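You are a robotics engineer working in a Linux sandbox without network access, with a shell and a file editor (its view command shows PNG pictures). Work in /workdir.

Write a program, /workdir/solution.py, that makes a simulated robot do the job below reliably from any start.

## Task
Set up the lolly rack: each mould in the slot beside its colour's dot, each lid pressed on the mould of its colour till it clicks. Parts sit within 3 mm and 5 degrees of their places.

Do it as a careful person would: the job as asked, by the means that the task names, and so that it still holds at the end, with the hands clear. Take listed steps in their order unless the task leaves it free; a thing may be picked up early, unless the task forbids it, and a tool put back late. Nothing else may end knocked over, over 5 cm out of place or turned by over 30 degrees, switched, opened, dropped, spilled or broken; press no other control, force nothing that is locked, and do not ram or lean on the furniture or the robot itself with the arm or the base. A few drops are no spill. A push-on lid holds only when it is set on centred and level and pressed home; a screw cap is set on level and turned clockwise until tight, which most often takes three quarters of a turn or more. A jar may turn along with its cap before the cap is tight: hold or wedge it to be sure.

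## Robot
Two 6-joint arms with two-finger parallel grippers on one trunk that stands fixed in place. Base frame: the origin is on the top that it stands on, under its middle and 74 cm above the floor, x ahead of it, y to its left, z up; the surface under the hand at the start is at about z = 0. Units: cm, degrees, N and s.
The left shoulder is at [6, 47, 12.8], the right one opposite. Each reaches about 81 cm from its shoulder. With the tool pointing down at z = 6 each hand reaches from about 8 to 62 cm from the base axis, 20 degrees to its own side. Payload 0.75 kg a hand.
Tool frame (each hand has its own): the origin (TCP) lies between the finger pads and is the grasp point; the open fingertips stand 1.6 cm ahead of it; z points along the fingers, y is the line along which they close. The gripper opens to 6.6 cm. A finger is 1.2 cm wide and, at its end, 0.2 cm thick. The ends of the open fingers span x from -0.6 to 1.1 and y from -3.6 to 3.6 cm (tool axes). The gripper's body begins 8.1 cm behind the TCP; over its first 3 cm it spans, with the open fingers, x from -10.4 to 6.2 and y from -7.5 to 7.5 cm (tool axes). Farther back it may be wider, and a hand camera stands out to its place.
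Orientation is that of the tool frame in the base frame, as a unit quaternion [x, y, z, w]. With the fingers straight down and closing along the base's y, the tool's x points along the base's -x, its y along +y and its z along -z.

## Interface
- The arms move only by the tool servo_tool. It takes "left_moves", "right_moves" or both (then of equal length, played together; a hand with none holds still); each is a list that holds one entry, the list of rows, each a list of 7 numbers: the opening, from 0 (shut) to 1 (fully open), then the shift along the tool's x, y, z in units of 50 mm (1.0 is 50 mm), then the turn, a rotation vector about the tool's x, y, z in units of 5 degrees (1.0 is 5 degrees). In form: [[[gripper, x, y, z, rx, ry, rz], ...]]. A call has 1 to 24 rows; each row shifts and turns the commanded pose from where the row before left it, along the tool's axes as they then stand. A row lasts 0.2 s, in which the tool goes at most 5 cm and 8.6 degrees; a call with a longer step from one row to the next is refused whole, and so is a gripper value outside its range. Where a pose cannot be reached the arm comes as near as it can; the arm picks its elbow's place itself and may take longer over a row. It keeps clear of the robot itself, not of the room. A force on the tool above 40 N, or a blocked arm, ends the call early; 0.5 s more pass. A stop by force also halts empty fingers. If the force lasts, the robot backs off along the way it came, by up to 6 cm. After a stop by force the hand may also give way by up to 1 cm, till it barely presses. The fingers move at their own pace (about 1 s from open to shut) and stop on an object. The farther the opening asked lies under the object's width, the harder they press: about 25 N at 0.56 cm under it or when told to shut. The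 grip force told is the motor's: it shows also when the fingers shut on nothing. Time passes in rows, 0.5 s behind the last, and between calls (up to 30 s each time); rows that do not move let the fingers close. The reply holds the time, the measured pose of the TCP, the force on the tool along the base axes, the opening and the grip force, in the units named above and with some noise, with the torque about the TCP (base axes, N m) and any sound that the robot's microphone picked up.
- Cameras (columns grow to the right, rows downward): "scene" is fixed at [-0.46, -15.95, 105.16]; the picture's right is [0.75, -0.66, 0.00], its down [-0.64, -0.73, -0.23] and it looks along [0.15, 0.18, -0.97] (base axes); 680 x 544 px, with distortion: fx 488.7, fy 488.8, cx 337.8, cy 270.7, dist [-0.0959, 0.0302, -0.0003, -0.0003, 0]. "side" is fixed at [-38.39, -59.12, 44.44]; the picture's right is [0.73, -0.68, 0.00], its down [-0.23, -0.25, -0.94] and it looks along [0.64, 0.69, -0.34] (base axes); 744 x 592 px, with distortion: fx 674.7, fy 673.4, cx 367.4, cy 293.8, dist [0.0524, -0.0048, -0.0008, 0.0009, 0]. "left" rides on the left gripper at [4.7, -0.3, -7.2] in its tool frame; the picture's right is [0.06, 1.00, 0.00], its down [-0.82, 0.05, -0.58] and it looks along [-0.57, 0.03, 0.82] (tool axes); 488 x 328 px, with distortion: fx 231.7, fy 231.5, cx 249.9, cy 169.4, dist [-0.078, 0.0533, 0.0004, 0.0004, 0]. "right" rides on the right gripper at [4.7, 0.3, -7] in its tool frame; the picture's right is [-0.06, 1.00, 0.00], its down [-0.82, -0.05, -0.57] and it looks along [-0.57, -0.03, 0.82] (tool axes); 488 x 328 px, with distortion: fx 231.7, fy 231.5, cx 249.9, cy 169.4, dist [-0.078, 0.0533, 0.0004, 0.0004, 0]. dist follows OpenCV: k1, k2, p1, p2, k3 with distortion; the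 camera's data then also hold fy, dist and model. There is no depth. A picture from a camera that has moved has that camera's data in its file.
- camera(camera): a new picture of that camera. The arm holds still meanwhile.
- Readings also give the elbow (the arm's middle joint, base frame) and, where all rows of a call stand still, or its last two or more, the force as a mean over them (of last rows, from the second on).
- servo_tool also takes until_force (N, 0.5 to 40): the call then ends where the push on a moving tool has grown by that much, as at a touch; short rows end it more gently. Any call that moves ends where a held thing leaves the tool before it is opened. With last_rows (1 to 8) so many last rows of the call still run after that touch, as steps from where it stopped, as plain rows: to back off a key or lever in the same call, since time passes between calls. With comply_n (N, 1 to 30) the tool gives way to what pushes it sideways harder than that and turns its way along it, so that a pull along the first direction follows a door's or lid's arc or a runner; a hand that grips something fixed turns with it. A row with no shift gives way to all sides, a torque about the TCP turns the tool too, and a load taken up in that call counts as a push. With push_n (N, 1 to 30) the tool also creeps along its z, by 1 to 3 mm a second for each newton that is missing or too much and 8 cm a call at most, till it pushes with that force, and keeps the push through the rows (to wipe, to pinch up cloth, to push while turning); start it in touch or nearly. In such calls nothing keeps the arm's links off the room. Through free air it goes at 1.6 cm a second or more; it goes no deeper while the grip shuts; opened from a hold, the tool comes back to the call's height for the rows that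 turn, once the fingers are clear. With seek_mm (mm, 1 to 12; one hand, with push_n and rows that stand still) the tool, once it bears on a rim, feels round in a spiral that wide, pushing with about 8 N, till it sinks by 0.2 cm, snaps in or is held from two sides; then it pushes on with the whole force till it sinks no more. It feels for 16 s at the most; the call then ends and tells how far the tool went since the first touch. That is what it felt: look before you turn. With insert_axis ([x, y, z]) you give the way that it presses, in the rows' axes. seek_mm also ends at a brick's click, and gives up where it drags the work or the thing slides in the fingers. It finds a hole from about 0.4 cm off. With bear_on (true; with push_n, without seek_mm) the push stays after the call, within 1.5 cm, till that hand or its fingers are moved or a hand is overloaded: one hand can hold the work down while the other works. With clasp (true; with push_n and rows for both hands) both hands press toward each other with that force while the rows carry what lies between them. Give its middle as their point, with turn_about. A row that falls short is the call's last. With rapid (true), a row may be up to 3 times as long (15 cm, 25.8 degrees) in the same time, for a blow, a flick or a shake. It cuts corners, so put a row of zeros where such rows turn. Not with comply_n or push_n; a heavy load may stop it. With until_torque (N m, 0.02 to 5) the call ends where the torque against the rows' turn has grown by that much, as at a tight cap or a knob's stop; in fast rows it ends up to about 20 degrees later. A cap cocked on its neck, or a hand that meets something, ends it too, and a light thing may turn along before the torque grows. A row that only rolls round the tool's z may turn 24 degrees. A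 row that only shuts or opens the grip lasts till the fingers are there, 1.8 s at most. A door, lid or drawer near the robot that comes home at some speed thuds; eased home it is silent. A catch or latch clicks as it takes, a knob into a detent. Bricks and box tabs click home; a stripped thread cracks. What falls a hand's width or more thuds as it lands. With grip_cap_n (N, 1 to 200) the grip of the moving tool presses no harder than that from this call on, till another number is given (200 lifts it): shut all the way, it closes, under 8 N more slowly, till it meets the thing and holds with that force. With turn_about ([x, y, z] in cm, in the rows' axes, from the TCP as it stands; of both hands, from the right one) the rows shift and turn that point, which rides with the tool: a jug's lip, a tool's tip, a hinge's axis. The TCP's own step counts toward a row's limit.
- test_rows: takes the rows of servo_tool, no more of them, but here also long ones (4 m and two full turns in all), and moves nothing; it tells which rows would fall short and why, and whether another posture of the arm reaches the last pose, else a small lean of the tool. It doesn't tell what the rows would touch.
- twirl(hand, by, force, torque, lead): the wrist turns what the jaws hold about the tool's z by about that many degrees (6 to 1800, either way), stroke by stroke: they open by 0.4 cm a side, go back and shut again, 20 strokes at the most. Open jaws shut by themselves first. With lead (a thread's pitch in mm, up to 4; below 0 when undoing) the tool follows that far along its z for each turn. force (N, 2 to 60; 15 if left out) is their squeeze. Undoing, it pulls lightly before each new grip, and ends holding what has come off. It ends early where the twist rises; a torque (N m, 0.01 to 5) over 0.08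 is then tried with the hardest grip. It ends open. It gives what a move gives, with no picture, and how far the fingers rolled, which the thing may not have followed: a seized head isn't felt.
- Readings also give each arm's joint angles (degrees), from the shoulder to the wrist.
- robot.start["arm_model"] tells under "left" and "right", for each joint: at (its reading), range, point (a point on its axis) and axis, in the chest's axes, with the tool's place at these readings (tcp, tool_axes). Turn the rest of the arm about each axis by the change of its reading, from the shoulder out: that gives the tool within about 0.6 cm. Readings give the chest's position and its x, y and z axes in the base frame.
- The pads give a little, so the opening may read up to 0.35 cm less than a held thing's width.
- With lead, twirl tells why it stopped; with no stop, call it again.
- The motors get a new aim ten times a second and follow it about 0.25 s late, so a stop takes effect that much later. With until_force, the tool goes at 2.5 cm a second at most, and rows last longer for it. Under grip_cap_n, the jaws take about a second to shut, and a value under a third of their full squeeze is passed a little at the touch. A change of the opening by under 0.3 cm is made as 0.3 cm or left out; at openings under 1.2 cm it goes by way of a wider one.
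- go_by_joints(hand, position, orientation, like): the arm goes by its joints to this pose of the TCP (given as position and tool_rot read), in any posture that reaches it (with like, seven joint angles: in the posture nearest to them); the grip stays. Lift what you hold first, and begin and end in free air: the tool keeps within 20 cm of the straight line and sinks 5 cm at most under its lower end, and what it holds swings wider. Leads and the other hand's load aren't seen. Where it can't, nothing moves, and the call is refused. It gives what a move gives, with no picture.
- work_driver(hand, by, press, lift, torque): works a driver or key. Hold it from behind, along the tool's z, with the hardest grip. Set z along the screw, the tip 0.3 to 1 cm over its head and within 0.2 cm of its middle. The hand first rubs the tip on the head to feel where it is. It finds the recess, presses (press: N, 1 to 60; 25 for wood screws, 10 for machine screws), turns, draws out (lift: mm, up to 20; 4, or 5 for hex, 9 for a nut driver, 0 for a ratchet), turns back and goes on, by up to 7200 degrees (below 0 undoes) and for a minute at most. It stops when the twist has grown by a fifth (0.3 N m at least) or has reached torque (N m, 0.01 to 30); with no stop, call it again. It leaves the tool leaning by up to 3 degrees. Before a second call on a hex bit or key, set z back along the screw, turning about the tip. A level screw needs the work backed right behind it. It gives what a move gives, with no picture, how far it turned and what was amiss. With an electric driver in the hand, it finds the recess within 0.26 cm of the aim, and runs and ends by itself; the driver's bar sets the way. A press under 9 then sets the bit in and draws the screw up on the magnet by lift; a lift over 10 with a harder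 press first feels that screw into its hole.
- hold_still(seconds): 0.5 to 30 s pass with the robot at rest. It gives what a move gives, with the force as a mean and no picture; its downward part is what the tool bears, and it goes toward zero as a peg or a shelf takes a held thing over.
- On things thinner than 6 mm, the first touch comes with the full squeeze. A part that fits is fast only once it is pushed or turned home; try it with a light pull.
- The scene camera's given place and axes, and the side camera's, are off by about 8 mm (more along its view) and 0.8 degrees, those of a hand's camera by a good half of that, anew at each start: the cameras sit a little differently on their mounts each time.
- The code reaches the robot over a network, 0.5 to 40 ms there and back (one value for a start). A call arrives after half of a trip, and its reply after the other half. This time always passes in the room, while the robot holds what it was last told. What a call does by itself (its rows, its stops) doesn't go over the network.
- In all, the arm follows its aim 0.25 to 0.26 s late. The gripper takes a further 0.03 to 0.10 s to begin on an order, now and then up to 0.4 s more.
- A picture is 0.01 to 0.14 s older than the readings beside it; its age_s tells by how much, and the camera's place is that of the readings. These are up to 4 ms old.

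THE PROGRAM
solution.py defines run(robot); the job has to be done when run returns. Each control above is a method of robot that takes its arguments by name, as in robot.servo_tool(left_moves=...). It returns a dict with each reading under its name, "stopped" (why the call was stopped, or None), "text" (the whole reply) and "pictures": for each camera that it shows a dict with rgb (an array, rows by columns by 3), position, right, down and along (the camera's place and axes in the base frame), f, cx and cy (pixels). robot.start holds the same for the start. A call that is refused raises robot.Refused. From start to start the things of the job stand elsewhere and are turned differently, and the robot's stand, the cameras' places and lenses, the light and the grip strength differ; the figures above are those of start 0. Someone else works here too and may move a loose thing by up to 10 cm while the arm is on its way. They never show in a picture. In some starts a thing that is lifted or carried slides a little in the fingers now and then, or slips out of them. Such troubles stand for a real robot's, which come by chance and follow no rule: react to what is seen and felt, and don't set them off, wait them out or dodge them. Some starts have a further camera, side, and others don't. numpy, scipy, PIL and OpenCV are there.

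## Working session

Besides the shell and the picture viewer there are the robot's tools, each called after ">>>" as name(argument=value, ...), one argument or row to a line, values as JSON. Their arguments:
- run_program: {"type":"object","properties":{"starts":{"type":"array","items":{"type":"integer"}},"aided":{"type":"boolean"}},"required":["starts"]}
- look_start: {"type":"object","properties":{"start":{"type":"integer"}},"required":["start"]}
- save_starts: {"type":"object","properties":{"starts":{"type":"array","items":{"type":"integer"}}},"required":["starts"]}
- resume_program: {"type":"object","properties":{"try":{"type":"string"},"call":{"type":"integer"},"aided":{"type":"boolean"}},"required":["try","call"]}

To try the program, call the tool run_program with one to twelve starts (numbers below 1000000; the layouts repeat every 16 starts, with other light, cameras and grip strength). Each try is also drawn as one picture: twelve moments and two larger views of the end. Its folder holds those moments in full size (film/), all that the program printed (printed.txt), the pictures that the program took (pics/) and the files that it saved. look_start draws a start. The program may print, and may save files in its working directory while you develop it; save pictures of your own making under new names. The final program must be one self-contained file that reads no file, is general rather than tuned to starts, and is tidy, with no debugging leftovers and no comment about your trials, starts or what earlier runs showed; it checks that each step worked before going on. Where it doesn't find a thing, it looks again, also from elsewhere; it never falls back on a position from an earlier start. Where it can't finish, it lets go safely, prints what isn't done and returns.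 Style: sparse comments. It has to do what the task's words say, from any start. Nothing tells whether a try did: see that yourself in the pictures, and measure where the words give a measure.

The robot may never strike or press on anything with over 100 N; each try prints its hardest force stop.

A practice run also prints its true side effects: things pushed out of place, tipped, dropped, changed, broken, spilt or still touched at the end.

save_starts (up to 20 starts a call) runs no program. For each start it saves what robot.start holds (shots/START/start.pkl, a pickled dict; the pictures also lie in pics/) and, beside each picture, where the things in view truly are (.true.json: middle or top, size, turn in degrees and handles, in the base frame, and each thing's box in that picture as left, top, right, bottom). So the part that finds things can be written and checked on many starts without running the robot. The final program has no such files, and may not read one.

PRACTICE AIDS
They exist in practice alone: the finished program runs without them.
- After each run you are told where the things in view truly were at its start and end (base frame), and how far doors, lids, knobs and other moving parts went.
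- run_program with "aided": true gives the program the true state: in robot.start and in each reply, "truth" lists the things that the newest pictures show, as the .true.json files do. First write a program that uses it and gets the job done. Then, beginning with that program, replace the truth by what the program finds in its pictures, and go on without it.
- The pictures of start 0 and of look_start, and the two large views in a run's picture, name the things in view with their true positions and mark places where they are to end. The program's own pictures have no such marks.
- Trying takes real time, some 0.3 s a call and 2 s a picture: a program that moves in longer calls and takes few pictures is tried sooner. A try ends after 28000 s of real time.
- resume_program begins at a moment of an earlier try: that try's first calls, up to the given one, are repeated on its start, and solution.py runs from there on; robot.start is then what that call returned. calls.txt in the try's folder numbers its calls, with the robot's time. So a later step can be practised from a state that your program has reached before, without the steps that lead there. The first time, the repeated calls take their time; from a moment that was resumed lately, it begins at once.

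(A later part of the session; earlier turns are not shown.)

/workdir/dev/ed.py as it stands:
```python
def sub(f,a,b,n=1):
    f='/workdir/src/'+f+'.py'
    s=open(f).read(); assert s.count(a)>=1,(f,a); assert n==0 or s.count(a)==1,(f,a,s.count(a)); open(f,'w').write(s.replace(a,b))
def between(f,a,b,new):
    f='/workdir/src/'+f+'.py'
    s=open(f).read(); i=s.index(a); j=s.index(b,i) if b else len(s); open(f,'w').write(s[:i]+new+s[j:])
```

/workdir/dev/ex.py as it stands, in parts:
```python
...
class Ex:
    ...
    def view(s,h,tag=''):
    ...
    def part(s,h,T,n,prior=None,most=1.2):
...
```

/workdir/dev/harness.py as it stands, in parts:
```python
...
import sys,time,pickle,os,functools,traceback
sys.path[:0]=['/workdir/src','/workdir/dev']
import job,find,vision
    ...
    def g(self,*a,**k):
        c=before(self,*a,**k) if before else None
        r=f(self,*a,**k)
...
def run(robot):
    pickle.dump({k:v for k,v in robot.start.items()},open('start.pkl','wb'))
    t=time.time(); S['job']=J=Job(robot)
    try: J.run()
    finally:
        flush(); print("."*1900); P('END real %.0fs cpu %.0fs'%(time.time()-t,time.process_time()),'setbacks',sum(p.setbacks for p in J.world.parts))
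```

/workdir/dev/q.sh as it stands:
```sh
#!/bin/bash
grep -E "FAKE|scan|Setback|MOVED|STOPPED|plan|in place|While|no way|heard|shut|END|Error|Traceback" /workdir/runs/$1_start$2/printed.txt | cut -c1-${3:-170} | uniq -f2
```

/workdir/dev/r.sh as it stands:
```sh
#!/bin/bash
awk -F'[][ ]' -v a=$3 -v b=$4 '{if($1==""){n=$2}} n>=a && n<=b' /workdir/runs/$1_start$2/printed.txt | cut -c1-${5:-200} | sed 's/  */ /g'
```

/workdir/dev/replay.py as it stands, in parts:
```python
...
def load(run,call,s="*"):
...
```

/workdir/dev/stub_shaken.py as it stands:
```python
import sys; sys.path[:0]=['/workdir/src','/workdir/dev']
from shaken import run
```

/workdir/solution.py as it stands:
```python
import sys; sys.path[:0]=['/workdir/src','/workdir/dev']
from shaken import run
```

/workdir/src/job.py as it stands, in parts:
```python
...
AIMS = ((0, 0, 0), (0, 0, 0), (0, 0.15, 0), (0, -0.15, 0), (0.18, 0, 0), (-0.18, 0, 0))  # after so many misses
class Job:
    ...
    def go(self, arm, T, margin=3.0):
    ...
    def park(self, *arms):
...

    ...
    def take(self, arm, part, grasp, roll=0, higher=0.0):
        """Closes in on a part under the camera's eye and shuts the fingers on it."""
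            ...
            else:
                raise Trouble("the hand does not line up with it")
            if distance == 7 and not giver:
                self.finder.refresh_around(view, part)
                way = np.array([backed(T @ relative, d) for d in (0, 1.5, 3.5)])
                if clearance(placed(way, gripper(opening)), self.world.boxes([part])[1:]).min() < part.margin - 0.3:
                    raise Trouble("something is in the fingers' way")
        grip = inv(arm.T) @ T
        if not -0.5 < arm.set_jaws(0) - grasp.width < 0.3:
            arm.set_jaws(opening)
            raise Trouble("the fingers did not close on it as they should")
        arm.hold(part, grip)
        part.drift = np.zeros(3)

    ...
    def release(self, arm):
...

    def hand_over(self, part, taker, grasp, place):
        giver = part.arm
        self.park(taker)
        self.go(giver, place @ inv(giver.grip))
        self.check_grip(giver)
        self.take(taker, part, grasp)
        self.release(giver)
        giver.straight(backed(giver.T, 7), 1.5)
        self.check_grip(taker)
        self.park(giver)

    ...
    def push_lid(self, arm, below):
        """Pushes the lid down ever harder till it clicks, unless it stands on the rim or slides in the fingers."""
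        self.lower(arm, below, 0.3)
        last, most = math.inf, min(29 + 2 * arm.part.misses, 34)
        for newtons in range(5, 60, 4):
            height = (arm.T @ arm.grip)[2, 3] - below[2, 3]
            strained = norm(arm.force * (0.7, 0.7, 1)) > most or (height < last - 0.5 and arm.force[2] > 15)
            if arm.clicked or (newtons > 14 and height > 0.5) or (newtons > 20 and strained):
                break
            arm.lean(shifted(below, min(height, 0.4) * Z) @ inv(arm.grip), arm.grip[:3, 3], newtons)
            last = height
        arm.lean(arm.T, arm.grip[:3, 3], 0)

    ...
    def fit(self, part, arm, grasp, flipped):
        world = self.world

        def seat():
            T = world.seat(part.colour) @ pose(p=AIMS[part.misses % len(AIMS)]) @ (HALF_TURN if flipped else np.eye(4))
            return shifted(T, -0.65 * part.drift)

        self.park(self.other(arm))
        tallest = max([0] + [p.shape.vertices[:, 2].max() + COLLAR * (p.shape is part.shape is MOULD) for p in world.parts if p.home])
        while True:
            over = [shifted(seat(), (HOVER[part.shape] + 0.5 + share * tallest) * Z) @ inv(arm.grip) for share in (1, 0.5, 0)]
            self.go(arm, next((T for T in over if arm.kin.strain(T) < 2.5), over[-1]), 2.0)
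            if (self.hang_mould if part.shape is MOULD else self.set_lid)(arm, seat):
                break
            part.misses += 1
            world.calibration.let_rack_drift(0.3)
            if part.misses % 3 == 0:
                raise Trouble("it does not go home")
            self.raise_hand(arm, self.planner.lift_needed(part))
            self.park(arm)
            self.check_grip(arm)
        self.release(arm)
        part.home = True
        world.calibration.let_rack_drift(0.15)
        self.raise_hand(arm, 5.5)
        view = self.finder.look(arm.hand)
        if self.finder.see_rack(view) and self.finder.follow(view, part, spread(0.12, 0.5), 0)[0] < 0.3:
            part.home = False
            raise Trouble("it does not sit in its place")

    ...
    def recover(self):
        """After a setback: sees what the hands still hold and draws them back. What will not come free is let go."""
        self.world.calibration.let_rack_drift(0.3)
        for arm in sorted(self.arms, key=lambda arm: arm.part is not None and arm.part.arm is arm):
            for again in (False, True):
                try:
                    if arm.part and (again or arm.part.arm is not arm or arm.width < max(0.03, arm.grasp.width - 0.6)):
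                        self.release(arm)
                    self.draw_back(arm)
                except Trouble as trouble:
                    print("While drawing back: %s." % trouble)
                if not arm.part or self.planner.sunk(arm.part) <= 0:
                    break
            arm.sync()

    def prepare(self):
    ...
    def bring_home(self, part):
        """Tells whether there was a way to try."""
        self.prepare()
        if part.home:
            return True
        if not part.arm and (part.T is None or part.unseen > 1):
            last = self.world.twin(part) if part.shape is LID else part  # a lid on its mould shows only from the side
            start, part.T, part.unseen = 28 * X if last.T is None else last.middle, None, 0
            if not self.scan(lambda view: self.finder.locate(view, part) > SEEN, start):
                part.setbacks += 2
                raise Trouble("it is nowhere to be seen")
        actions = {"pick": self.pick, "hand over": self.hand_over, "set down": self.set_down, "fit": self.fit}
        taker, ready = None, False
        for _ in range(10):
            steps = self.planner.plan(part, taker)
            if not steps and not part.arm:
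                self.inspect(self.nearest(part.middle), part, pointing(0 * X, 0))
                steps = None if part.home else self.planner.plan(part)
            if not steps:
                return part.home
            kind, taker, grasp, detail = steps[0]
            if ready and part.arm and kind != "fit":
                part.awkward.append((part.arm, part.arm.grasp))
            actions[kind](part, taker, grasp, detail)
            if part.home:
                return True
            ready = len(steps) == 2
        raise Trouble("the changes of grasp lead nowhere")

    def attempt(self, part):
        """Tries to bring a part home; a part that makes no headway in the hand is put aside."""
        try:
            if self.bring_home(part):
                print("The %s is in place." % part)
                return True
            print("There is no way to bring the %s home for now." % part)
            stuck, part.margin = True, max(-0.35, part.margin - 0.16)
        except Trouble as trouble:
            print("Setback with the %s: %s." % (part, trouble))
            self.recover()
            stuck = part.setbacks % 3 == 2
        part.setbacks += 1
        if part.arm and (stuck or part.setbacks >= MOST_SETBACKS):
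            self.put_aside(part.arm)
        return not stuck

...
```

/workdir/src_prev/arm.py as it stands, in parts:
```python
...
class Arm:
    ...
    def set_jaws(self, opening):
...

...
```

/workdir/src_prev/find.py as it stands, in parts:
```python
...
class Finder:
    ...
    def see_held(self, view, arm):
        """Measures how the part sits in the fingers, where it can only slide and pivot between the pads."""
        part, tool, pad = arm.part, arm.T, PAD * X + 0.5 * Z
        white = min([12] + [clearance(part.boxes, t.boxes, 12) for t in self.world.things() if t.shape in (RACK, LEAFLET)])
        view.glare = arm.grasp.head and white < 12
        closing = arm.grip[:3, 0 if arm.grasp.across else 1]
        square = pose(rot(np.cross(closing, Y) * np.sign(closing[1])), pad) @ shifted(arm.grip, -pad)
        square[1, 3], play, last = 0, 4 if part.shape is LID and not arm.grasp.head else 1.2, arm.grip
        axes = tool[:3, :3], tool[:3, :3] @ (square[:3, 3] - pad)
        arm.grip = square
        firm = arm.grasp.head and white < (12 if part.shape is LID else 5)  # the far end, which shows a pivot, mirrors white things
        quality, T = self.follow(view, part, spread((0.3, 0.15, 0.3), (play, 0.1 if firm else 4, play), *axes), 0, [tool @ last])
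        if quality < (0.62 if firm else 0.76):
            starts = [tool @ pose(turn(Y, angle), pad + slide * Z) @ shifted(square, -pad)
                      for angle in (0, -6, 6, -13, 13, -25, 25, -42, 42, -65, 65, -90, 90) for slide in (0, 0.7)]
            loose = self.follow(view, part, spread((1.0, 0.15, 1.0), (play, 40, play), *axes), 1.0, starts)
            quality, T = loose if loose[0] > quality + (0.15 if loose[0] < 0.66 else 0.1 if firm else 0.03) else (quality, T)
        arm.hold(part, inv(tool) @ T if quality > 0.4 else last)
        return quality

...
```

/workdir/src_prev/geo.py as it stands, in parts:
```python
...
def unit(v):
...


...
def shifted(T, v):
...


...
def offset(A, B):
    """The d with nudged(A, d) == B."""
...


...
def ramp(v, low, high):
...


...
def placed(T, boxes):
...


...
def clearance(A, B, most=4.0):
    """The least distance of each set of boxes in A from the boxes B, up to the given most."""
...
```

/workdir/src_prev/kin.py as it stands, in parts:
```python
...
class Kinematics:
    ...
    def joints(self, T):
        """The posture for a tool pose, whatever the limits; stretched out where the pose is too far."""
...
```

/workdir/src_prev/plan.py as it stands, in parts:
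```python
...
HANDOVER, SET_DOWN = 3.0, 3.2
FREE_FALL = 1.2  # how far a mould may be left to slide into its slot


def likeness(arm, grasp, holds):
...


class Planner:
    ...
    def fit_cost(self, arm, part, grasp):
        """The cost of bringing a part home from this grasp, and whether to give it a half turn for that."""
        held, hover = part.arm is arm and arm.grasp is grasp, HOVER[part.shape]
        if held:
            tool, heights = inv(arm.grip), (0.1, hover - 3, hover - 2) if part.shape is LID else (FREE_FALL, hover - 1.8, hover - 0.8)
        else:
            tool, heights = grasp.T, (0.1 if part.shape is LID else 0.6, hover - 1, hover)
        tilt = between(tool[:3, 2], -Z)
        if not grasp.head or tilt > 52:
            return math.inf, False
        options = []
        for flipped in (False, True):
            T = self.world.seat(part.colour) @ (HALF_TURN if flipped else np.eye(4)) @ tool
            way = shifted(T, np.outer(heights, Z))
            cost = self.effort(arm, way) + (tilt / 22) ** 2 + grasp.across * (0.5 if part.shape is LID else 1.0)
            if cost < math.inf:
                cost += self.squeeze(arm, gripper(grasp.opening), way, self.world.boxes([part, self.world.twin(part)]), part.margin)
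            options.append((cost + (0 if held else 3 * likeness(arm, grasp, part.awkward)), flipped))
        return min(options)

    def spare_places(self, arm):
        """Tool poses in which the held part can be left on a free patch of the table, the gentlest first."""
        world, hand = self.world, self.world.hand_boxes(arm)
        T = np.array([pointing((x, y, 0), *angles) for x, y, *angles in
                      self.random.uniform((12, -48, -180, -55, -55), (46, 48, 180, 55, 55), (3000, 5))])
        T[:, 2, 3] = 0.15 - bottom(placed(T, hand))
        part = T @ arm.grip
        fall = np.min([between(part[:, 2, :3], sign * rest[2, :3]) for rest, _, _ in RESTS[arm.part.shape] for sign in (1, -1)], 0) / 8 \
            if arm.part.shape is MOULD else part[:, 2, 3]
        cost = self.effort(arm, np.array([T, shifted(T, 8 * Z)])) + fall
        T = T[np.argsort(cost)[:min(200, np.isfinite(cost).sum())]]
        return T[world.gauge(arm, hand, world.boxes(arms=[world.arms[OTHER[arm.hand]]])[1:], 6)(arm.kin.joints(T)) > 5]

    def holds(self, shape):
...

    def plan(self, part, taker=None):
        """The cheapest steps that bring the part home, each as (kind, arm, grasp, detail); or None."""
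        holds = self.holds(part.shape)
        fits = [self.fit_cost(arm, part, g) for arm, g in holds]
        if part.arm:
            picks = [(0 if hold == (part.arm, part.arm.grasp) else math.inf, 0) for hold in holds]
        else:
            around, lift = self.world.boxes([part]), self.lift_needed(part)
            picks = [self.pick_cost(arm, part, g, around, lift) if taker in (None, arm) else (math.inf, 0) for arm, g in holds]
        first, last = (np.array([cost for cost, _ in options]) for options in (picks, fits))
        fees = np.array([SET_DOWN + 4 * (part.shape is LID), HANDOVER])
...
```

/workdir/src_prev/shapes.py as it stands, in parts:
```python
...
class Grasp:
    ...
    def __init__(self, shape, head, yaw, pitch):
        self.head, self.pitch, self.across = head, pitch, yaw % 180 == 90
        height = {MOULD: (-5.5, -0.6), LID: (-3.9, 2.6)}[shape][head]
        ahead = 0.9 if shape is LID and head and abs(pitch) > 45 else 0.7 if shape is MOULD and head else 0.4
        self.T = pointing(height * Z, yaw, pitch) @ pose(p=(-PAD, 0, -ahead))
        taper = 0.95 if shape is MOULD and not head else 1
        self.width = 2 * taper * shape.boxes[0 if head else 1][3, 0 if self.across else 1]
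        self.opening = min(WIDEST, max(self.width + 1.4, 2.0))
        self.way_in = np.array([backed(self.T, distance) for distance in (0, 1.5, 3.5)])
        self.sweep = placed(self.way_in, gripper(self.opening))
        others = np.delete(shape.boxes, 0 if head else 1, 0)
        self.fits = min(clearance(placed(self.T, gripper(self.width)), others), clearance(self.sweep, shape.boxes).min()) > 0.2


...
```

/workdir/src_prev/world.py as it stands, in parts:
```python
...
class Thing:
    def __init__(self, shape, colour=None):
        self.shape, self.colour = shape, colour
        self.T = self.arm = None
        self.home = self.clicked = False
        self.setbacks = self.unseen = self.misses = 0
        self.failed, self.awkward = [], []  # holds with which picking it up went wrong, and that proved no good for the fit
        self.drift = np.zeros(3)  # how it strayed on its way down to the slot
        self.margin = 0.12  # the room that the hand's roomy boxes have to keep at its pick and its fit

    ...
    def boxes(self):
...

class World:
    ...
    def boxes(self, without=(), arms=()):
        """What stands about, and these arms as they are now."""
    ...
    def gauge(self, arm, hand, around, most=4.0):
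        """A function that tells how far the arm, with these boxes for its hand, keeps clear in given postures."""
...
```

```bash
cd /workdir; cat > /tmp/e.py <<'E'
import sys; sys.path.insert(0,'/workdir/dev')
from ed import *
sub('world','''        self.setbacks = self.unseen = self.misses = 0
        self.failed, self.awkward = [], []  # holds with which picking it up went wrong, and that proved no good for the fit
''','''        self.setbacks = self.unseen = 0
        self.failed = []  # holds with which picking it up went wrong
        self.awkward = []  # holds that had to be changed again before the fit
        self.missed = []  # holds with which it did not go home
''')
sub('job','min(29 + 2 * arm.part.misses, 34)','min(29 + 2 * len(arm.part.missed), 34)')
sub('job','AIMS[part.misses % len(AIMS)]','AIMS[len(part.missed) % len(AIMS)]')
sub('job','            part.misses += 1\n','            part.missed.append((arm, arm.grasp))\n')
sub('job','if part.misses % 3 == 0:','if len(part.missed) % 3 == 0:')
sub('plan','grasp.across * (0.5 if part.shape is LID else 1.0)','1.4 * grasp.across')
sub('plan','''            options.append((cost + (0 if held else 3 * likeness(arm, grasp, part.awkward)), flipped))
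''','''            options.append((cost + 3 * likeness(arm, grasp, part.missed + ([] if held else part.awkward)), flipped))
''')
sub('plan','''        T = T[np.argsort(cost)[:min(200, np.isfinite(cost).sum())]]
        return T[world.gauge(arm, hand, world.boxes(arms=[world.arms[OTHER[arm.hand]]])[1:], 6)(arm.kin.joints(T)) > 5]
''','''        best = np.argsort(cost)[:min(400, np.isfinite(cost).sum())]
        free = world.gauge(arm, hand, world.boxes(arms=[world.arms[OTHER[arm.hand]]])[1:], 6)(arm.kin.joints(T[best]))
        order = np.argsort(cost[best] - free)
        return T[best[order[free[order] > 2]]]
''')
sub('plan','''    def plan(self, part, taker=None):
        """The cheapest steps that bring the part home, each as (kind, arm, grasp, detail); or None."""
''','''    def blocked(self, part):
        """Whether another part lies on the rack where this one has to go."""
        world = self.world
        strays = world.boxes([part, world.rack] + [p for p in world.parts if p.home])
        return part.margin > TIGHTEST and clearance(placed(world.seat(part.colour), part.shape.boxes), strays) < part.margin

    def plan(self, part, taker=None):
        """The cheapest steps that bring the part home, each as (kind, arm, grasp, detail); or None."""
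        if self.blocked(part):
            return None
''')
sub('plan','''FREE_FALL = 1.2  # how far a mould may be left to slide into its slot
''','''FREE_FALL = 1.2  # how far a mould may be left to slide into its slot
TIGHTEST = -0.35  # the least margin to which a part's is cut
''')
sub('job','max(-0.35, part.margin - 0.16)','max(TIGHTEST, part.margin - 0.16)')
sub('find','''        if quality < (0.62 if firm else 0.76):
''','''        if firm:  # a poor fit tells little about the distance
            sight = unit(T[:3, 3] - view.eye)
            T = shifted(T, -ramp(quality, 0.68, 0.58) * ((T - tool @ last)[:3, 3] @ sight) * sight)
        if quality < (0.62 if firm else 0.76):
''')
sub('job','''                self.prepare()
            except Trouble as trouble:
                print("While checking''','''                self.prepare()
                self.park(*self.arms)
            except Trouble as trouble:
                print("While checking''')
E
python3 /tmp/e.py; grep -n "misses" src/*.py dev/harness.py dev/shaken.py; cat > dev/t1.py <<'E'
import sys; sys.path[:0]=['/workdir/src','/workdir/dev']
from replay import *
np.set_printoptions(precision=2,suppress=True)
J,W,v=load(26,375,117); a=W.arms['right']
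import time; t=time.time(); P=J.planner.spare_places(a); print(len(P),time.time()-t,[(T@a.grip)[:3,3].round(1) for T in P[:3]],[between((T@a.grip)[:3,2],Z).round() for T in P[:3]])
print([ (str(p),J.planner.blocked(p)) for p in W.parts])
J,W,v=load(26,447,113); a=W.arms['left']; g=a.grip.copy(); print(J.finder.see_held(v,a),offset(g,a.grip))
J,W,v=load(26,545,113); a=W.arms['left']; p=a.part; p.missed=[(a,a.grasp)]*3
print([(k,a.hand,g.head,g.across,g.pitch) for k,a,g,d in J.planner.plan(p)])
P=J.planner.spare_places(a); print(len(P))
E
python3 dev/t1.py
```

```text
src/arm.py:33:    SCATTER = np.array([0.05, 0.16, 0.12, 0.07, 0.07, 0.07])  # degrees by which a nudged joint misses
src/job.py:4:AIMS = ((0, 0, 0), (0, 0, 0), (0, 0.15, 0), (0, -0.15, 0), (0.18, 0, 0), (-0.18, 0, 0))  # after so many misses
src/vision.py:220:            rows, misses, weights, looked = [], [], [], 0
src/vision.py:226:                misses.append(distance)
src/vision.py:229:            J, miss, weight = np.vstack(rows), np.concatenate(misses), np.concatenate(weights)
15 0.24639892578125 [array([ 15.2, -10.8,   9.3]), array([ 31.7, -41.5,   9.2]), array([12. , -4.5,  9.2])] [np.float64(19.0), np.float64(9.0), np.float64(23.0)]
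[('blue mould', np.False_), ('green mould', np.False_), ('yellow mould', np.True_), ('red mould', np.True_), ('blue lid', np.True_), ('green lid', np.False_), ('yellow lid', np.True_), ('red lid', np.True_)]
0.5064738569170691 [-0.02  0.02 -0.01 -0.01 -0.    0.  ]
[('fit', 'left', True, True, 28)]
153
```

```bash
cd /workdir; for s in 108 110 111 112 114 115 116 118 120 124; do echo "== $s"; dev/q.sh 026 $s 125 | grep -E "Setback|MOVED|no way|While|scan False|FAKE (drop|slip|before|rack \[)|None" | grep -v "fake drop\|fake slip"; done
```

```text
== 108
[396 642s] FAKE before take yellow lid [-4.95 -5.7   0.  ]
Setback with the yellow lid: it was lost from sight.
== 110
[129 238s] FAKE rack [8.33 1.72 0.  ] 11.343373988993275
Setback with the green mould: the rack is not where it was.
[184 335s] FAKE before take yellow mould [ 1.89 -5.69  0.  ]
Setback with the yellow mould: it was lost from sight.
[211 382s] FAKE drop yellow mould at [19.31 -8.09 20.53]
[550 904s]    !!MOVED red mould [28.9, -11.9, 5.0] -> [28.9, -11.9, 5.5] 2.0 1
[551 905s]    !!MOVED red mould [28.9, -11.9, 5.5] -> [28.9, -11.9, 5.0] 2.0 0
== 111
[91 165s] FAKE before inspect green mould [-1.14 -3.73  0.  ]
[232 379s] FAKE drop blue lid at [ 33.51 -17.29  21.52]
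[233 380s]    !!MOVED red lid [37.1, -33.5, 1.8] -> [37.5, -32.8, 1.8] 80.0 102
[256 420s] plan blue lid None
Setback with the blue lid: it was lost from sight.
[405 648s] FAKE slip over the mould green lid
[432 687s] FAKE drop green lid at [25.33 -2.19 22.75]
== 112
[302 489s] FAKE drop green lid at [28.87 -3.27 23.59]
[349 568s] FAKE drop green lid at [28.69 -1.21 24.75]
== 114
[52 121s] FAKE drop blue mould at [32.85  9.61 19.11]
[84 174s] FAKE drop green mould at [15.68  5.96 20.3 ]
[327 549s] FAKE slip over the mould green lid
[428 695s] FAKE rack [ 0.71 -2.94  0.  ] 12.154245786175988
Setback with the yellow lid: the rack is not where it was.
== 115
Setback with the blue mould: it is not where it was.
[214 360s] FAKE slip over the mould blue lid
[328 519s] FAKE before inspect yellow lid [-7.33  0.27  0.  ]
== 116
[50 112s] FAKE drop blue mould at [38.68 32.65 25.03]
[51 113s]    !!MOVED red mould [35.0, 33.7, 4.4] -> [36.0, 34.3, 1.3] -97.0 88
[89 175s] FAKE rack [ 8.32 -4.07  0.  ] -0.5779767954821686
Setback with the blue mould: the rack is not where it was.
[95 186s] FAKE drop blue mould at [ 25.04 -52.    31.91]
== 118
[259 447s] FAKE drop blue lid at [ 26.91 -11.59  14.67]
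[293 496s] FAKE drop blue lid at [ 31.86 -14.2   18.61]
[303 510s] FAKE before inspect blue lid [-9.84 -0.83  0.  ]
[364 604s] plan green lid None
There is no way to bring the green lid home for now.
[470 776s] FAKE slip over the mould red lid
Setback with the green lid: it cannot be made out in the fingers.
== 120
[112 221s] FAKE drop green mould at [ 26.81 -10.6   21.08]
[114 223s]    !!MOVED yellow mould [26.7, 9.5, 4.5] -> [32.1, 13.7, 2.4] 48.0 85
Setback with the green mould: the fingers did not close on it as they should.
Setback with the green mould: the fingers did not close on it as they should.
[207 380s] FAKE drop yellow mould at [22.41  8.34 13.88]
[317 566s] FAKE before take green mould [-3.13  1.23  0.  ]
Setback with the green mould: the fingers did not close on it as they should.
Setback with the green mould: the fingers did not close on it as they should.
Setback with the green mould: the fingers did not close on it as they should.
== 124
[50 108s] FAKE rack [-7.2   2.11  0.  ] -3.980744363206032
Setback with the blue mould: the rack is not where it was.
[113 214s] FAKE drop blue mould at [37.46 40.93 30.97]
[259 449s] FAKE drop green mould at [ 27.38 -16.63  19.87]
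[321 545s] FAKE before inspect red mould [3.72 2.04 0.  ]
```

```bash
cd /workdir; dev/r.sh 026 120 112 400 150 | grep -E "green|shut|Setback" | grep -v "survey\|lid" | head -70; echo; dev/r.sh 026 115 36 62 150 | grep -v "rack "; echo; dev/r.sh 026 118 360 372 150 | grep -v "rack "; dev/q.sh 026 118 140 | tail -18
```

```text
[112 221s] FAKE drop green mould at [ 26.81 -10.6 21.08]
[114 223s] shut 0.00
Setback with the green mould: fake drop.
[122 234s] plan green mould pick L Tx90 roll0+0.3 > hand over R Hy0 > fit
[125 246s] locate green mould q 0.97 (array([24.47, 6.17, 1.63]), 97) 1.13 true [24.6, 6.0, 1.3] yaw 112.0 tilt 88
[125 246s] plan green mould pick L Tx90 > hand over R Hy0 > fit
[128 249s] see green mould q 0.95 [ 0.05 0.02 0.02 -0.03 0.18 -0.16] 
[131 253s] see green mould q 0.81 [-0.03 -0.03 0.09 -0.05 0.35 -0.01] 
[133 255s] see green mould q 0.81 [-0.04 -0.02 0.05 0.02 0.27 -0.74] 
[134 256s] shut 4.09
[136 259s] held green mould q 0.79 w 4.09 change [ 0.04 0.03 -0.22 0.15 -10.15 -0.73] vs Tx75 [-0.13 0.11 1.18 0.17 4.58 0.04] true [24
[136 259s] plan green mould hand over R Hx-7 > fit
[138 264s] held green mould q 0.80 w 4.09 change [-0. 0.01 0.01 0.22 0.04 0.03] vs Tx75 [-0.13 0.12 1.2 0.39 4.62 0.08] true [16.3, 19
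[141 270s] see green mould q 0.78 [-0.28 0.39 -0.51 0.96 1.31 0.22] 
[144 273s] see green mould q 0.74 [-0.03 0. 0.04 -0.31 -0.27 -0.09] 
[146 275s] see green mould q 0.77 [ 0.08 -0.13 0.07 0.22 0.12 0.12] 
[148 277s] see green mould q 0.71 [ 0.06 -0.14 0.23 -0. -2.18 -1.17] 
[149 279s] shut 4.90
Setback with the green mould: the fingers did not close on it as they should.
[158 294s] held green mould q 0.88 w 4.09 change [ 0.01 0.07 0.01 -0.17 0.66 -0.53] vs Tx75 [-0.12 0.18 1.21 0.24 5.28 -0.46] true [26.2, 51
[160 295s] plan green mould hand over R Hx-7 > fit
[162 303s] held green mould q 0.85 w 4.09 change [-0.01 -0.02 0. 0.2 -0.46 0.2 ] vs Tx75 [-0.13 0.16 1.21 0.43 4.82 -0.25] true [16.2, 19
[164 308s] see green mould q 0.76 [-0.34 0.37 -0.48 1.66 -0.09 -0.84] 
[168 312s] see green mould q 0.80 [ 0. -0.02 -0. -1.03 0.81 0.85] 
[171 316s] see green mould q 0.78 [ 0.1 -0.2 0.09 0.74 0.67 0.17] 
[173 318s] see green mould q 0.73 [ 0.09 -0.06 0.2 -1.54 -1.19 -0.13] 
[174 320s] shut 4.90
Setback with the green mould: the fingers did not close on it as they should.
[204 371s] shut 2.09
[209 382s] shut 0.00
Setback with the yellow mould: fake drop.
[228 417s] shut 2.09
[248 444s] shut 5.22
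[277 497s] see green mould q 0.00 [0. 0. 0. 0. 0. 0.] 
[280 499s] see green mould q 0.00 [0. 0. 0. 0. 0. 0.] 
[287 508s] shut 5.02
[310 548s] FAKE unseen green mould
[312 555s] locate green mould q 0.00 False False true [32.8, 44.0, 1.3] yaw -86.0 tilt 88
[314 558s] locate green mould q 0.92 (array([32.61, 43.92, 1.36]), 86) False true [32.8, 44.0, 1.3] yaw -86.0 tilt 88
[314 558s] plan green mould pick L Tx90 roll0+0.5 > hand over R Hy0 > fit
[317 566s] locate green mould q 0.93 (array([32.68, 44.27, 1.78]), 100) 1.65 true [32.8, 44.0, 1.3] yaw -86.0 tilt 88
[317 566s] plan green mould pick L Tx90 > hand over R Hy0 > fit
[317 566s] FAKE before take green mould [-3.13 1.23 0. ]
[320 570s] see green mould q 0.90 [ 2.98 -1.16 0.01 -0.1 -0.03 -18.03] 
[322 572s] see green mould q 0.91 [-0.03 -0.07 -0.1 -0.07 -0.18 -1.54] 
[324 574s] see green mould q 0.77 [-0.01 -0.12 -0.03 -0.04 -0.16 -2. ] 
[326 576s] see green mould q 0.65 [ 0.02 0.07 -0.49 0.03 -0.26 0.21] 
[328 578s] see green mould q 0.61 [-0.01 -0.03 -0.02 0.02 -0.26 -0.09] 
[329 579s] shut 4.18
[331 582s] held green mould q 0.76 w 4.18 change [ 0.07 0.19 -0.44 0.2 -9.56 -0.46] vs Tx75 [-0.07 0.22 1.17 0.21 5.43 -0.68] true [32.9, 44
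[331 582s] plan green mould hand over R Hx-7 > fit
[333 587s] held green mould q 0.77 w 4.18 change [ 0.01 -0.09 -0.23 -0.97 -1.86 0.61] vs Tx75 [-0.06 0.13 0.94 -0.78 3.57 -0.11] true [16.2, 19
[336 593s] see green mould q 0.73 [-0.23 0.45 -0.19 0.12 5.35 -3.31] 
[339 596s] see green mould q 0.71 [ 0.04 -0.07 0.13 -0.74 0.01 0.92] 
[342 600s] see green mould q 0.75 [ 0.07 -0.13 0.16 -1.73 -2.01 -0.5 ] 
[344 602s] see green mould q 0.78 [ 0.08 -0.09 0.04 0.03 0.96 0.3 ] 
[345 603s] shut 4.90
Setback with the green mould: the fingers did not close on it as they should.
[354 619s] held green mould q 0.84 w 4.18 change [ 0.03 0.16 -0.27 4.74 -1.24 -0.42] vs Tx75 [-0.03 0.29 0.67 3.97 2.34 -0.39] true [26.1, 51
[356 620s] plan green mould hand over R Hx-7 > fit
[358 626s] held green mould q 0.86 w 4.18 change [-0. -0.01 -0.02 -0.34 -0.84 0. ] vs Tx75 [-0.03 0.28 0.65 3.63 1.5 -0.36] true [16.3, 19
[360 631s] see green mould q 0.79 [-0.32 0.34 -0.56 2.38 1.84 -1.3 ] 
[362 632s] see green mould q 0.79 [-0.01 -0.01 0.09 -0.84 0.62 0.57] 
[364 635s] see green mould q 0.77 [ 0.05 -0.13 0.11 0.39 -0.93 -0.89] 
[366 637s] see green mould q 0.74 [ 0.08 -0.09 0.11 -0.54 -1.45 -0.26] 
[367 638s] shut 4.90
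Setback with the green mould: the fingers did not close on it as they should.
[375 653s] held green mould q 0.82 w 4.18 change [-0. -0.01 0.03 -0.13 0.96 0.04] vs Tx75 [-0.04 0.27 0.68 3.5 2.46 -0.35] true [25.9, 51
[377 654s] plan green mould hand over R Hx-7 > fit
[379 659s] held green mould q 0.85 w 4.18 change [ 0. 0. -0.03 -0.22 -0.9 -0.08] vs Tx75 [-0.04 0.28 0.65 3.29 1.56 -0.42] true [16.3, 19

[37 86s] locate blue mould q 0.00 False False true [20.2, 34.2, 4.4] yaw 100.0 tilt 0
[39 90s] locate blue mould q 0.82 (array([13.12, 69.18, 1.19]), 82) False true [20.2, 34.2, 4.4] yaw 100.0 tilt 0
[39 90s] scan True
[39 90s] plan blue mould pick L Tx-75 roll0+0.4 > hand over R Hy0 > fit
[42 104s] locate blue mould q 0.00 (array([13.12, 69.18, 1.19]), 82) 0.0 true [20.2, 34.2, 4.4] yaw 100.0 tilt 0
[44 107s] locate blue mould q 0.00 (array([13.12, 69.18, 1.19]), 82) 0.0 true [20.2, 34.2, 4.4] yaw 100.0 tilt 0
[46 112s] locate blue mould q 0.00 (array([13.12, 69.18, 1.19]), 82) 0.0 true [20.2, 34.2, 4.4] yaw 100.0 tilt 0
Setback with the blue mould: it is not where it was.
[52 118s] survey bm:19,34/0 gm:22,25/1 ym:30,24/0 rm:27,36/0 bl:9,-26/0 gl:29,-20/103 yl:18,-12/102 rl:15,-26/0 
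[52 118s] plan blue mould pick L Hy0 > fit
[54 129s] locate blue mould q 0.99 (array([19.24, 34.5 , 4.46]), 0) 0.35 true [20.2, 34.2, 4.4] yaw 100.0 tilt 0
[54 129s] see green mould q 0.91 [-0.01 0.14 -0.19 0.16 0.27 -3.22] 
[54 129s] see yellow mould q 0.95 [-0.11 0.22 -0.04 0.3 -0.41 2.56] 
[54 129s] see red mould q 0.87 [-0.21 0.18 0.18 0.75 0.26 -1.91] 
[54 129s] plan blue mould pick L Hy0 > fit
[57 132s] see blue mould q 1.00 [ 0. -0.03 0.04 0.05 0.02 0.12] 
[57 132s] see green mould q 0.94 [ 0. 0. 0.03 0.18 0.16 -0.23] 
[57 132s] see yellow mould q 0.00 [0. 0. 0. 0. 0. 0.] 
[57 132s] see red mould q 0.98 [ 0.08 -0.07 -0.09 0.15 0.13 0.35] 
[59 135s] see blue mould q 0.99 [-0.02 -0.03 -0.07 0.03 -0.02 0.03] 
[61 136s] see blue mould q 0.98 [-0. -0. 0.03 0.03 0.02 -0.15] 

[360 597s] see blue lid q 0.71 [ 0.13 0.05 0.13 0.55 -0.05 0.31] true [25.1, -3.2, 8.9] yaw 9.0 tilt 0
The blue lid is in place.
[364 604s] survey gl:40,-34/104 yl:15,-21/102 rl:30,-36/107 
[364 604s] plan green lid None
[367 609s] locate green lid q 0.95 (array([ 39.81, -34.32, 1.53]), 102) 0.6 true [39.7, -33.6, 1.8] yaw -35.0 tilt 103
[367 609s] holder True share 1.00 [-0.11 -0.01 0.01 0.14 0.24 -0.01]
[367 609s] leaflet True share 0.96 [-0.48 0.06 -0.04 -0.1 0.14 0.8 ]
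[367 609s] see red lid q 0.00 [-0.17 -0.05 -0.22 -0.01 0.04 -1.37] 
[367 609s] plan green lid None
There is no way to bring the green lid home for now.
[371 615s] survey gl:40,-34/101 yl:15,-21/102 rl:30,-36/107 
[371 615s] plan yellow lid pick R Tx75 > hand over L Hx28 > fit
[483 796s] scan True
[483 796s] plan red lid pick R Hy0 > fit
[497 812s]    shut 1.06
[499 815s] plan red lid fit
[518 840s]     heard: snap
The red lid is in place.
[522 844s] FAKE rack hidden from the scene camera
[528 854s] scan True
[528 854s] FAKE unseen green lid
[545 889s] scan True
[545 889s] plan green lid pick R Hx-45 roll0+0.4 > fit
[570 923s]    shut 1.67
[572 926s] plan green lid fit
Setback with the green lid: it cannot be made out in the fingers.
[587 953s] plan green lid fit
[627 1010s]     heard: snap
The green lid is in place.
[635 1021s] END real 1179s cpu 103s setbacks 5
```

```bash
cd /workdir; cat runs/01[5-9]_*/printed.txt runs/02[0-6]_*/printed.txt | grep -o "shut [0-9.]*" | awk '{printf "%.1f\n",$2}' | sort -n | uniq -c | awk '{printf "%s:%s ",$2,$1}'; echo;  cat runs/01[5-9]_*/printed.txt runs/02[0-6]_*/printed.txt | grep -o "shut 0\.[0-4][0-9]*" | sort | uniq -c | tr '\n' ' '; grep -h -B1 "did not close" runs/01[5-9]_*/printed.txt runs/02[0-6]_*/printed.txt | grep -o "shut.*\|the [a-z]* [a-z]*:" | tr '\n' ' '
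```

```text
0.0:71 0.1:8 0.2:23 0.7:10 0.8:87 0.9:53 1.0:110 1.1:259 1.6:9 1.7:43 1.8:1 1.9:79 2.1:37 2.2:3 2.5:6 2.6:296 2.7:38 3.1:2 4.0:2 4.1:8 4.2:11 4.3:5 4.9:5 5.0:33 5.1:59 5.2:16 5.3:2 
     70 shut 0.00       1 shut 0.03       1 shut 0.06       1 shut 0.08       4 shut 0.12       2 shut 0.14       1 shut 0.18       5 shut 0.19       6 shut 0.20       4 shut 0.21       6 shut 0.22       1 shut 0.23 shut 1.08 the yellow mould: shut 3.07 the yellow mould: shut 3.08 the yellow mould: shut 0.68 the green lid: shut 0.68 the green lid: shut 0.71 the green lid: shut 0.65 the green lid: shut 0.65 the green lid: shut 0.65 the green lid: shut 4.03 the yellow mould: shut 4.05 the yellow mould: shut 4.90 the green mould: shut 4.90 the green mould: shut 4.90 the green mould: shut 4.90 the green mould: shut 4.90 the green mould: 
```

```bash
cd /workdir; grep -B3 -A3 "shut 0.03\|shut 0.06\|shut 0.08" runs/01[5-9]_*/printed.txt runs/02[0-6]_*/printed.txt | cut -c6-150; grep -B6 -A1 "shut 0.6[58]" runs/01[5-9]_*/printed.txt runs/02[0-6]_*/printed.txt | grep "plan\|shut\|Setb" | cut -c6-150 | head -20
```

```text
016_start15/printed.txt-[354 549s]    see yellow lid q 0.86 [-0.18 -0.22 -0.33 -1.02 -0.22 -1.71] 
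016_start15/printed.txt-[356 551s]    see yellow lid q 0.80 [-0.02 -0.05 -0.02 -0.87 -0.47  0.83] 
016_start15/printed.txt-[358 553s]    see yellow lid q 0.78 [ 0.08  0.07  0.17  0.12 -0.27  0.24] 
016_start15/printed.txt:[359 554s]    shut 0.06
016_start15/printed.txt-[362 557s]    held yellow lid q 0.75 w 0.06 change [-0.    0.07 -0.02 -0.62  0.38  0.15] vs Ty-90 [-0.04 -0.03 -0.18 -0.6
016_start15/printed.txt-[364 565s] plan yellow lid hand over R Hy-7 > fit
016_start15/printed.txt-[366 569s]    held yellow lid q 0.73 w 0.04 change [ 0.    0.01  0.01 -0.99 -0.27  0.34] vs Ty-90 [-0.04 -0.02 -0.17 -1.6

019_start70/printed.txt-[252 416s]    settle 2 calls [ 0.05  0.05 -0.33] -> [ 0.03  0.07  0.04 -0.15  0.19 -0.06]
019_start70/printed.txt-[253 416s]    see blue lid q 0.74 [ 0.02 -0.02 -0.03 -0.16 -0.1   0.15] 
019_start70/printed.txt-[255 418s]    see blue lid q 0.62 [-0.03  0.04  0.12  0.02 -0.14 -0.05] 
019_start70/printed.txt:[256 419s]    shut 0.03
019_start70/printed.txt-[258 421s]    held blue lid q 0.75 w 0.03 change [-0.8   0.14  0.59  4.66  3.81 -0.06] vs Ty105 [-0.78  0.2   0.35  4.89 
019_start70/printed.txt-[258 421s] plan blue lid hand over L Hx14 > fit
019_start70/printed.txt-[261 429s]    held blue lid q 0.71 w 0.00 change [-0.08 -0.11  0.02 -4.66  5.42  0.85] vs Ty120 [-1.25  0.09 -0.56  0.25 

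019_start74/printed.txt-[241 397s]    see green lid q 0.91 [ 0.03  0.01  0.    0.29 -0.17 -0.53] 
019_start74/printed.txt-[243 400s]    settle 1 calls [ 0.1   0.11 -0.23] -> [ 0.02  0.02 -0.07  0.11 -0.02  0.27]
019_start74/printed.txt-[244 400s]    see green lid q 0.89 [-0.04  0.03  0.09  0.09  0.02 -0.02] 
019_start74/printed.txt:[245 401s]    shut 0.08
019_start74/printed.txt-[248 405s]    held green lid q 0.75 w 0.08 change [ 0.03  0.08 -0.03 -0.93  0.97 -0.55] vs Ty90 [ 0.14 -0.   -0.13 -1.05 
019_start74/printed.txt-[249 408s] plan green lid hand over R Hx14 > fit
019_start74/printed.txt-[251 412s]    held green lid q 0.49 w 0.08 change [-0.01 -0.01 -0.   -1.66 -0.57  0.24] vs Ty90 [ 0.13 -0.01 -0.13 -2.71 
016_start21/printed.txt:[509 737s]    shut 0.68
016_start21/printed.txt:[657 937s]    shut 0.68
017_start36/printed.txt:[286 476s]    shut 0.68
017_start43/printed.txt:[277 429s]    shut 0.68
017_start43/printed.txt-Setback with the green lid: the fingers did not close on it as they should.
017_start43/printed.txt:[300 459s]    shut 0.68
017_start43/printed.txt-Setback with the green lid: the fingers did not close on it as they should.
017_start43/printed.txt:[462 680s]    shut 0.65
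017_start43/printed.txt-Setback with the green lid: the fingers did not close on it as they should.
017_start43/printed.txt:[484 707s]    shut 0.65
017_start43/printed.txt-Setback with the green lid: the fingers did not close on it as they should.
017_start43/printed.txt:[504 732s]    shut 0.65
017_start43/printed.txt-Setback with the green lid: the fingers did not close on it as they should.
```

```bash
cd /workdir; cat > /tmp/e.py <<'E'
import sys; sys.path.insert(0,'/workdir/dev')
from ed import *
sub('shapes','''        self.opening = min(WIDEST, max(self.width + 1.4, 2.0))
''','''        self.least = 0.94 * self.width - 0.45  # part and pads give
        self.opening = min(WIDEST, max(self.width + 1.4, 2.0))
''')
sub('job','if not -0.5 < arm.set_jaws(0) - grasp.width < 0.3:','if not grasp.least < arm.set_jaws(0) < grasp.width + 0.3:')
sub('job','arm.width < max(0.03, arm.grasp.width - 0.6)','arm.width < max(0.03, arm.grasp.least - 0.1)')
sub('job','''        self.take(taker, part, grasp)
        self.release(giver)
''','''        part.awkward.append((taker, grasp))
        self.take(taker, part, grasp)
        part.awkward.pop()
        self.release(giver)
''')
sub('world','# holds that had to be changed again before the fit','# holds that could not be taken over, or had to be changed again before the fit')
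E
python3 /tmp/e.py; sed -i 's/print("."\*1900)/print("."*2400)/' dev/harness.py; cp dev/stub_shaken.py solution.py; python3 -c "
import sys; sys.path[:0]=['src','dev']; import shaken"
```

```text
(no output)
```

>>> run_program(
  starts=[129,131,132,133,134,135,136,137,138,139,141,143],
  aided=true,
)

```text
start 129: the program ran to its end; ended at 936 s after 567 calls; force stops 0; side effects: none; picture: runs/027_start129/film.png
truly, at the start (base frame, cm): lolly rack middle [25.5, -3.8, 4.1], turned -13.0 degrees; red mould middle [20.7, 26.6, 4.4], turned -155.0 degrees; yellow mould middle [36.2, 24.5, 4.4], turned 92.0 degrees; green mould middle [16.4, 20.2, 4.4], turned 165.0 degrees; blue mould middle [20.1, 39.1, 4.4], turned 50.0 degrees; red lid middle [42.4, -31.0, 6.8], turned -81.0 degrees; yellow lid middle [24.1, -37.6, 1.8], turned 149.0 degrees; green lid middle [48.7, -37.8, 1.8], turned -92.0 degrees; blue lid middle [35.0, -24.6, 1.8], turned 72.0 degrees; leaflet middle [52.1, 7.0, 13.3], turned -84.0 degrees; lid holder middle [39.5, -31.5, 3.4], turned -81.0 degrees
truly, at the end (base frame, cm): lolly rack middle [25.5, -3.9, 4.1], turned -13.0 degrees; red mould middle [20.3, -5.8, 5.0], turned -13.0 degrees; yellow mould middle [29.1, -7.7, 5.0], turned -13.0 degrees; green mould middle [21.7, 0.1, 5.0], turned 167.0 degrees; blue mould middle [30.5, -2.0, 5.0], turned -13.0 degrees; red lid middle [20.3, -5.8, 8.9], turned 167.0 degrees; yellow lid middle [29.1, -7.7, 8.9], turned 167.0 degrees; green lid middle [21.7, 0.1, 8.9], turned 167.0 degrees; blue lid middle [30.5, -2.0, 8.9], turned 167.0 degrees; lid holder middle [39.5, -31.5, 3.4], turned -81.0 degrees
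  0.01  0.1 ]
[567 936s] survey  
The rack is set up.
..........................................................................................................................................................................................................................................................................................................................................................................................................................................................................................................................................................................................................................................................................................................................................................................................................................................................................................................................................................................................................................................................................................................................................................................................................................................................................................................................................................................................................................................................................................................................................................................................................................................................................................................................................................................................................................................................................................................................................................................................................................................................................................................................................................................................................................................................................................................................................................................................................................................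......................................................
[567 936s] END real 959s cpu 108s setbacks 5

start 131: the program ran to its end; ended at 717 s after 469 calls; force stops 0; side effects: none; picture: runs/027_start131/film.png
truly, at the start (base frame, cm): lolly rack middle [24.0, 5.9, 4.1], turned -103.0 degrees; red mould middle [28.3, 36.0, 4.4], turned -100.0 degrees; yellow mould middle [31.1, 24.1, 4.4], turned -26.0 degrees; green mould middle [22.5, 25.4, 4.4], turned -98.0 degrees; blue mould middle [20.2, 34.2, 4.4], turned 100.0 degrees; red lid middle [15.8, -26.1, 6.8], turned -89.0 degrees; yellow lid middle [18.9, -11.9, 1.8], turned 107.0 degrees; green lid middle [29.7, -20.4, 1.8], turned -108.0 degrees; blue lid middle [9.8, -26.2, 6.8], turned -89.0 degrees; leaflet middle [50.3, 9.1, 13.3], turned -81.0 degrees; lid holder middle [12.8, -26.1, 3.4], turned -89.0 degrees
truly, at the end (base frame, cm): lolly rack middle [24.0, 5.9, 4.1], turned -103.0 degrees; red mould middle [22.1, 10.9, 5.0], turned -103.0 degrees; yellow mould middle [20.1, 2.3, 5.0], turned -103.0 degrees; green mould middle [28.0, 9.7, 5.0], turned -103.0 degrees; blue mould middle [25.8, 0.8, 5.0], turned 77.0 degrees; red lid middle [22.1, 10.9, 8.9], turned -104.0 degrees; yellow lid middle [20.1, 2.3, 8.9], turned -104.0 degrees; green lid middle [28.0, 9.7, 8.9], turned 76.0 degrees; blue lid middle [25.8, 0.8, 8.9], turned -104.0 degrees; lid holder middle [12.8, -26.1, 3.4], turned -89.0 degrees
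3  0.03 -0.01]
[469 717s] survey  
The rack is set up.
.........................................................................................................................................................................................................................................................................................................................................................................................................................................................................................................................................................................................................................................................................................................................................................................................................................................................................................................................................................................................................................................................................................................................................................................................................................................................................................................................................................................................................................................................................................................................................................................................................................................................................................................................................................................................................................................................................................................................................................................................................................................................................................................................................................................................................................................................................................................................................................................................................................................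.......................................................
[469 717s] END real 812s cpu 79s setbacks 3

start 132: the program ran to its end; ended at 972 s after 610 calls; force stops 0; side effects: none; picture: runs/027_start132/film.png
truly, at the start (base frame, cm): lolly rack middle [32.8, 3.6, 4.1], turned -141.0 degrees; red mould middle [35.0, 33.7, 4.4], turned -118.0 degrees; yellow mould middle [42.6, 23.5, 4.4], turned 52.0 degrees; green mould middle [18.7, 25.3, 4.4], turned 129.0 degrees; blue mould middle [24.8, 49.0, 4.4], turned -40.0 degrees; red lid middle [35.5, -21.1, 1.8], turned -137.0 degrees; yellow lid middle [13.7, -29.6, 1.8], turned -142.0 degrees; green lid middle [41.3, -28.4, 1.8], turned 170.0 degrees; blue lid middle [26.9, -18.0, 1.8], turned 55.0 degrees; lid holder middle [25.7, -25.7, 3.4], turned -110.0 degrees; leaflet middle [59.9, 10.8, 13.3], turned -90.0 degrees
truly, at the end (base frame, cm): lolly rack middle [32.7, 3.6, 4.1], turned -142.0 degrees; red mould middle [34.4, 8.7, 5.0], turned 38.0 degrees; yellow mould middle [27.4, 3.2, 5.0], turned -142.0 degrees; green mould middle [38.0, 4.1, 5.0], turned 38.0 degrees; blue mould middle [31.1, -1.6, 5.0], turned 38.0 degrees; red lid middle [34.4, 8.7, 8.9], turned 38.0 degrees; yellow lid middle [27.4, 3.2, 8.9], turned 37.0 degrees; green lid middle [38.0, 4.1, 8.9], turned 37.0 degrees; blue lid middle [31.1, -1.6, 8.9], turned 39.0 degrees; lid holder middle [25.7, -25.7, 3.4], turned -110.0 degrees
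  0.09  0.02]
[610 972s] survey  
The rack is set up.
..........................................................................................................................................................................................................................................................................................................................................................................................................................................................................................................................................................................................................................................................................................................................................................................................................................................................................................................................................................................................................................................................................................................................................................................................................................................................................................................................................................................................................................................................................................................................................................................................................................................................................................................................................................................................................................................................................................................................................................................................................................................................................................................................................................................................................................................................................................................................................................................................................................................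......................................................
[610 972s] END real 1010s cpu 86s setbacks 4

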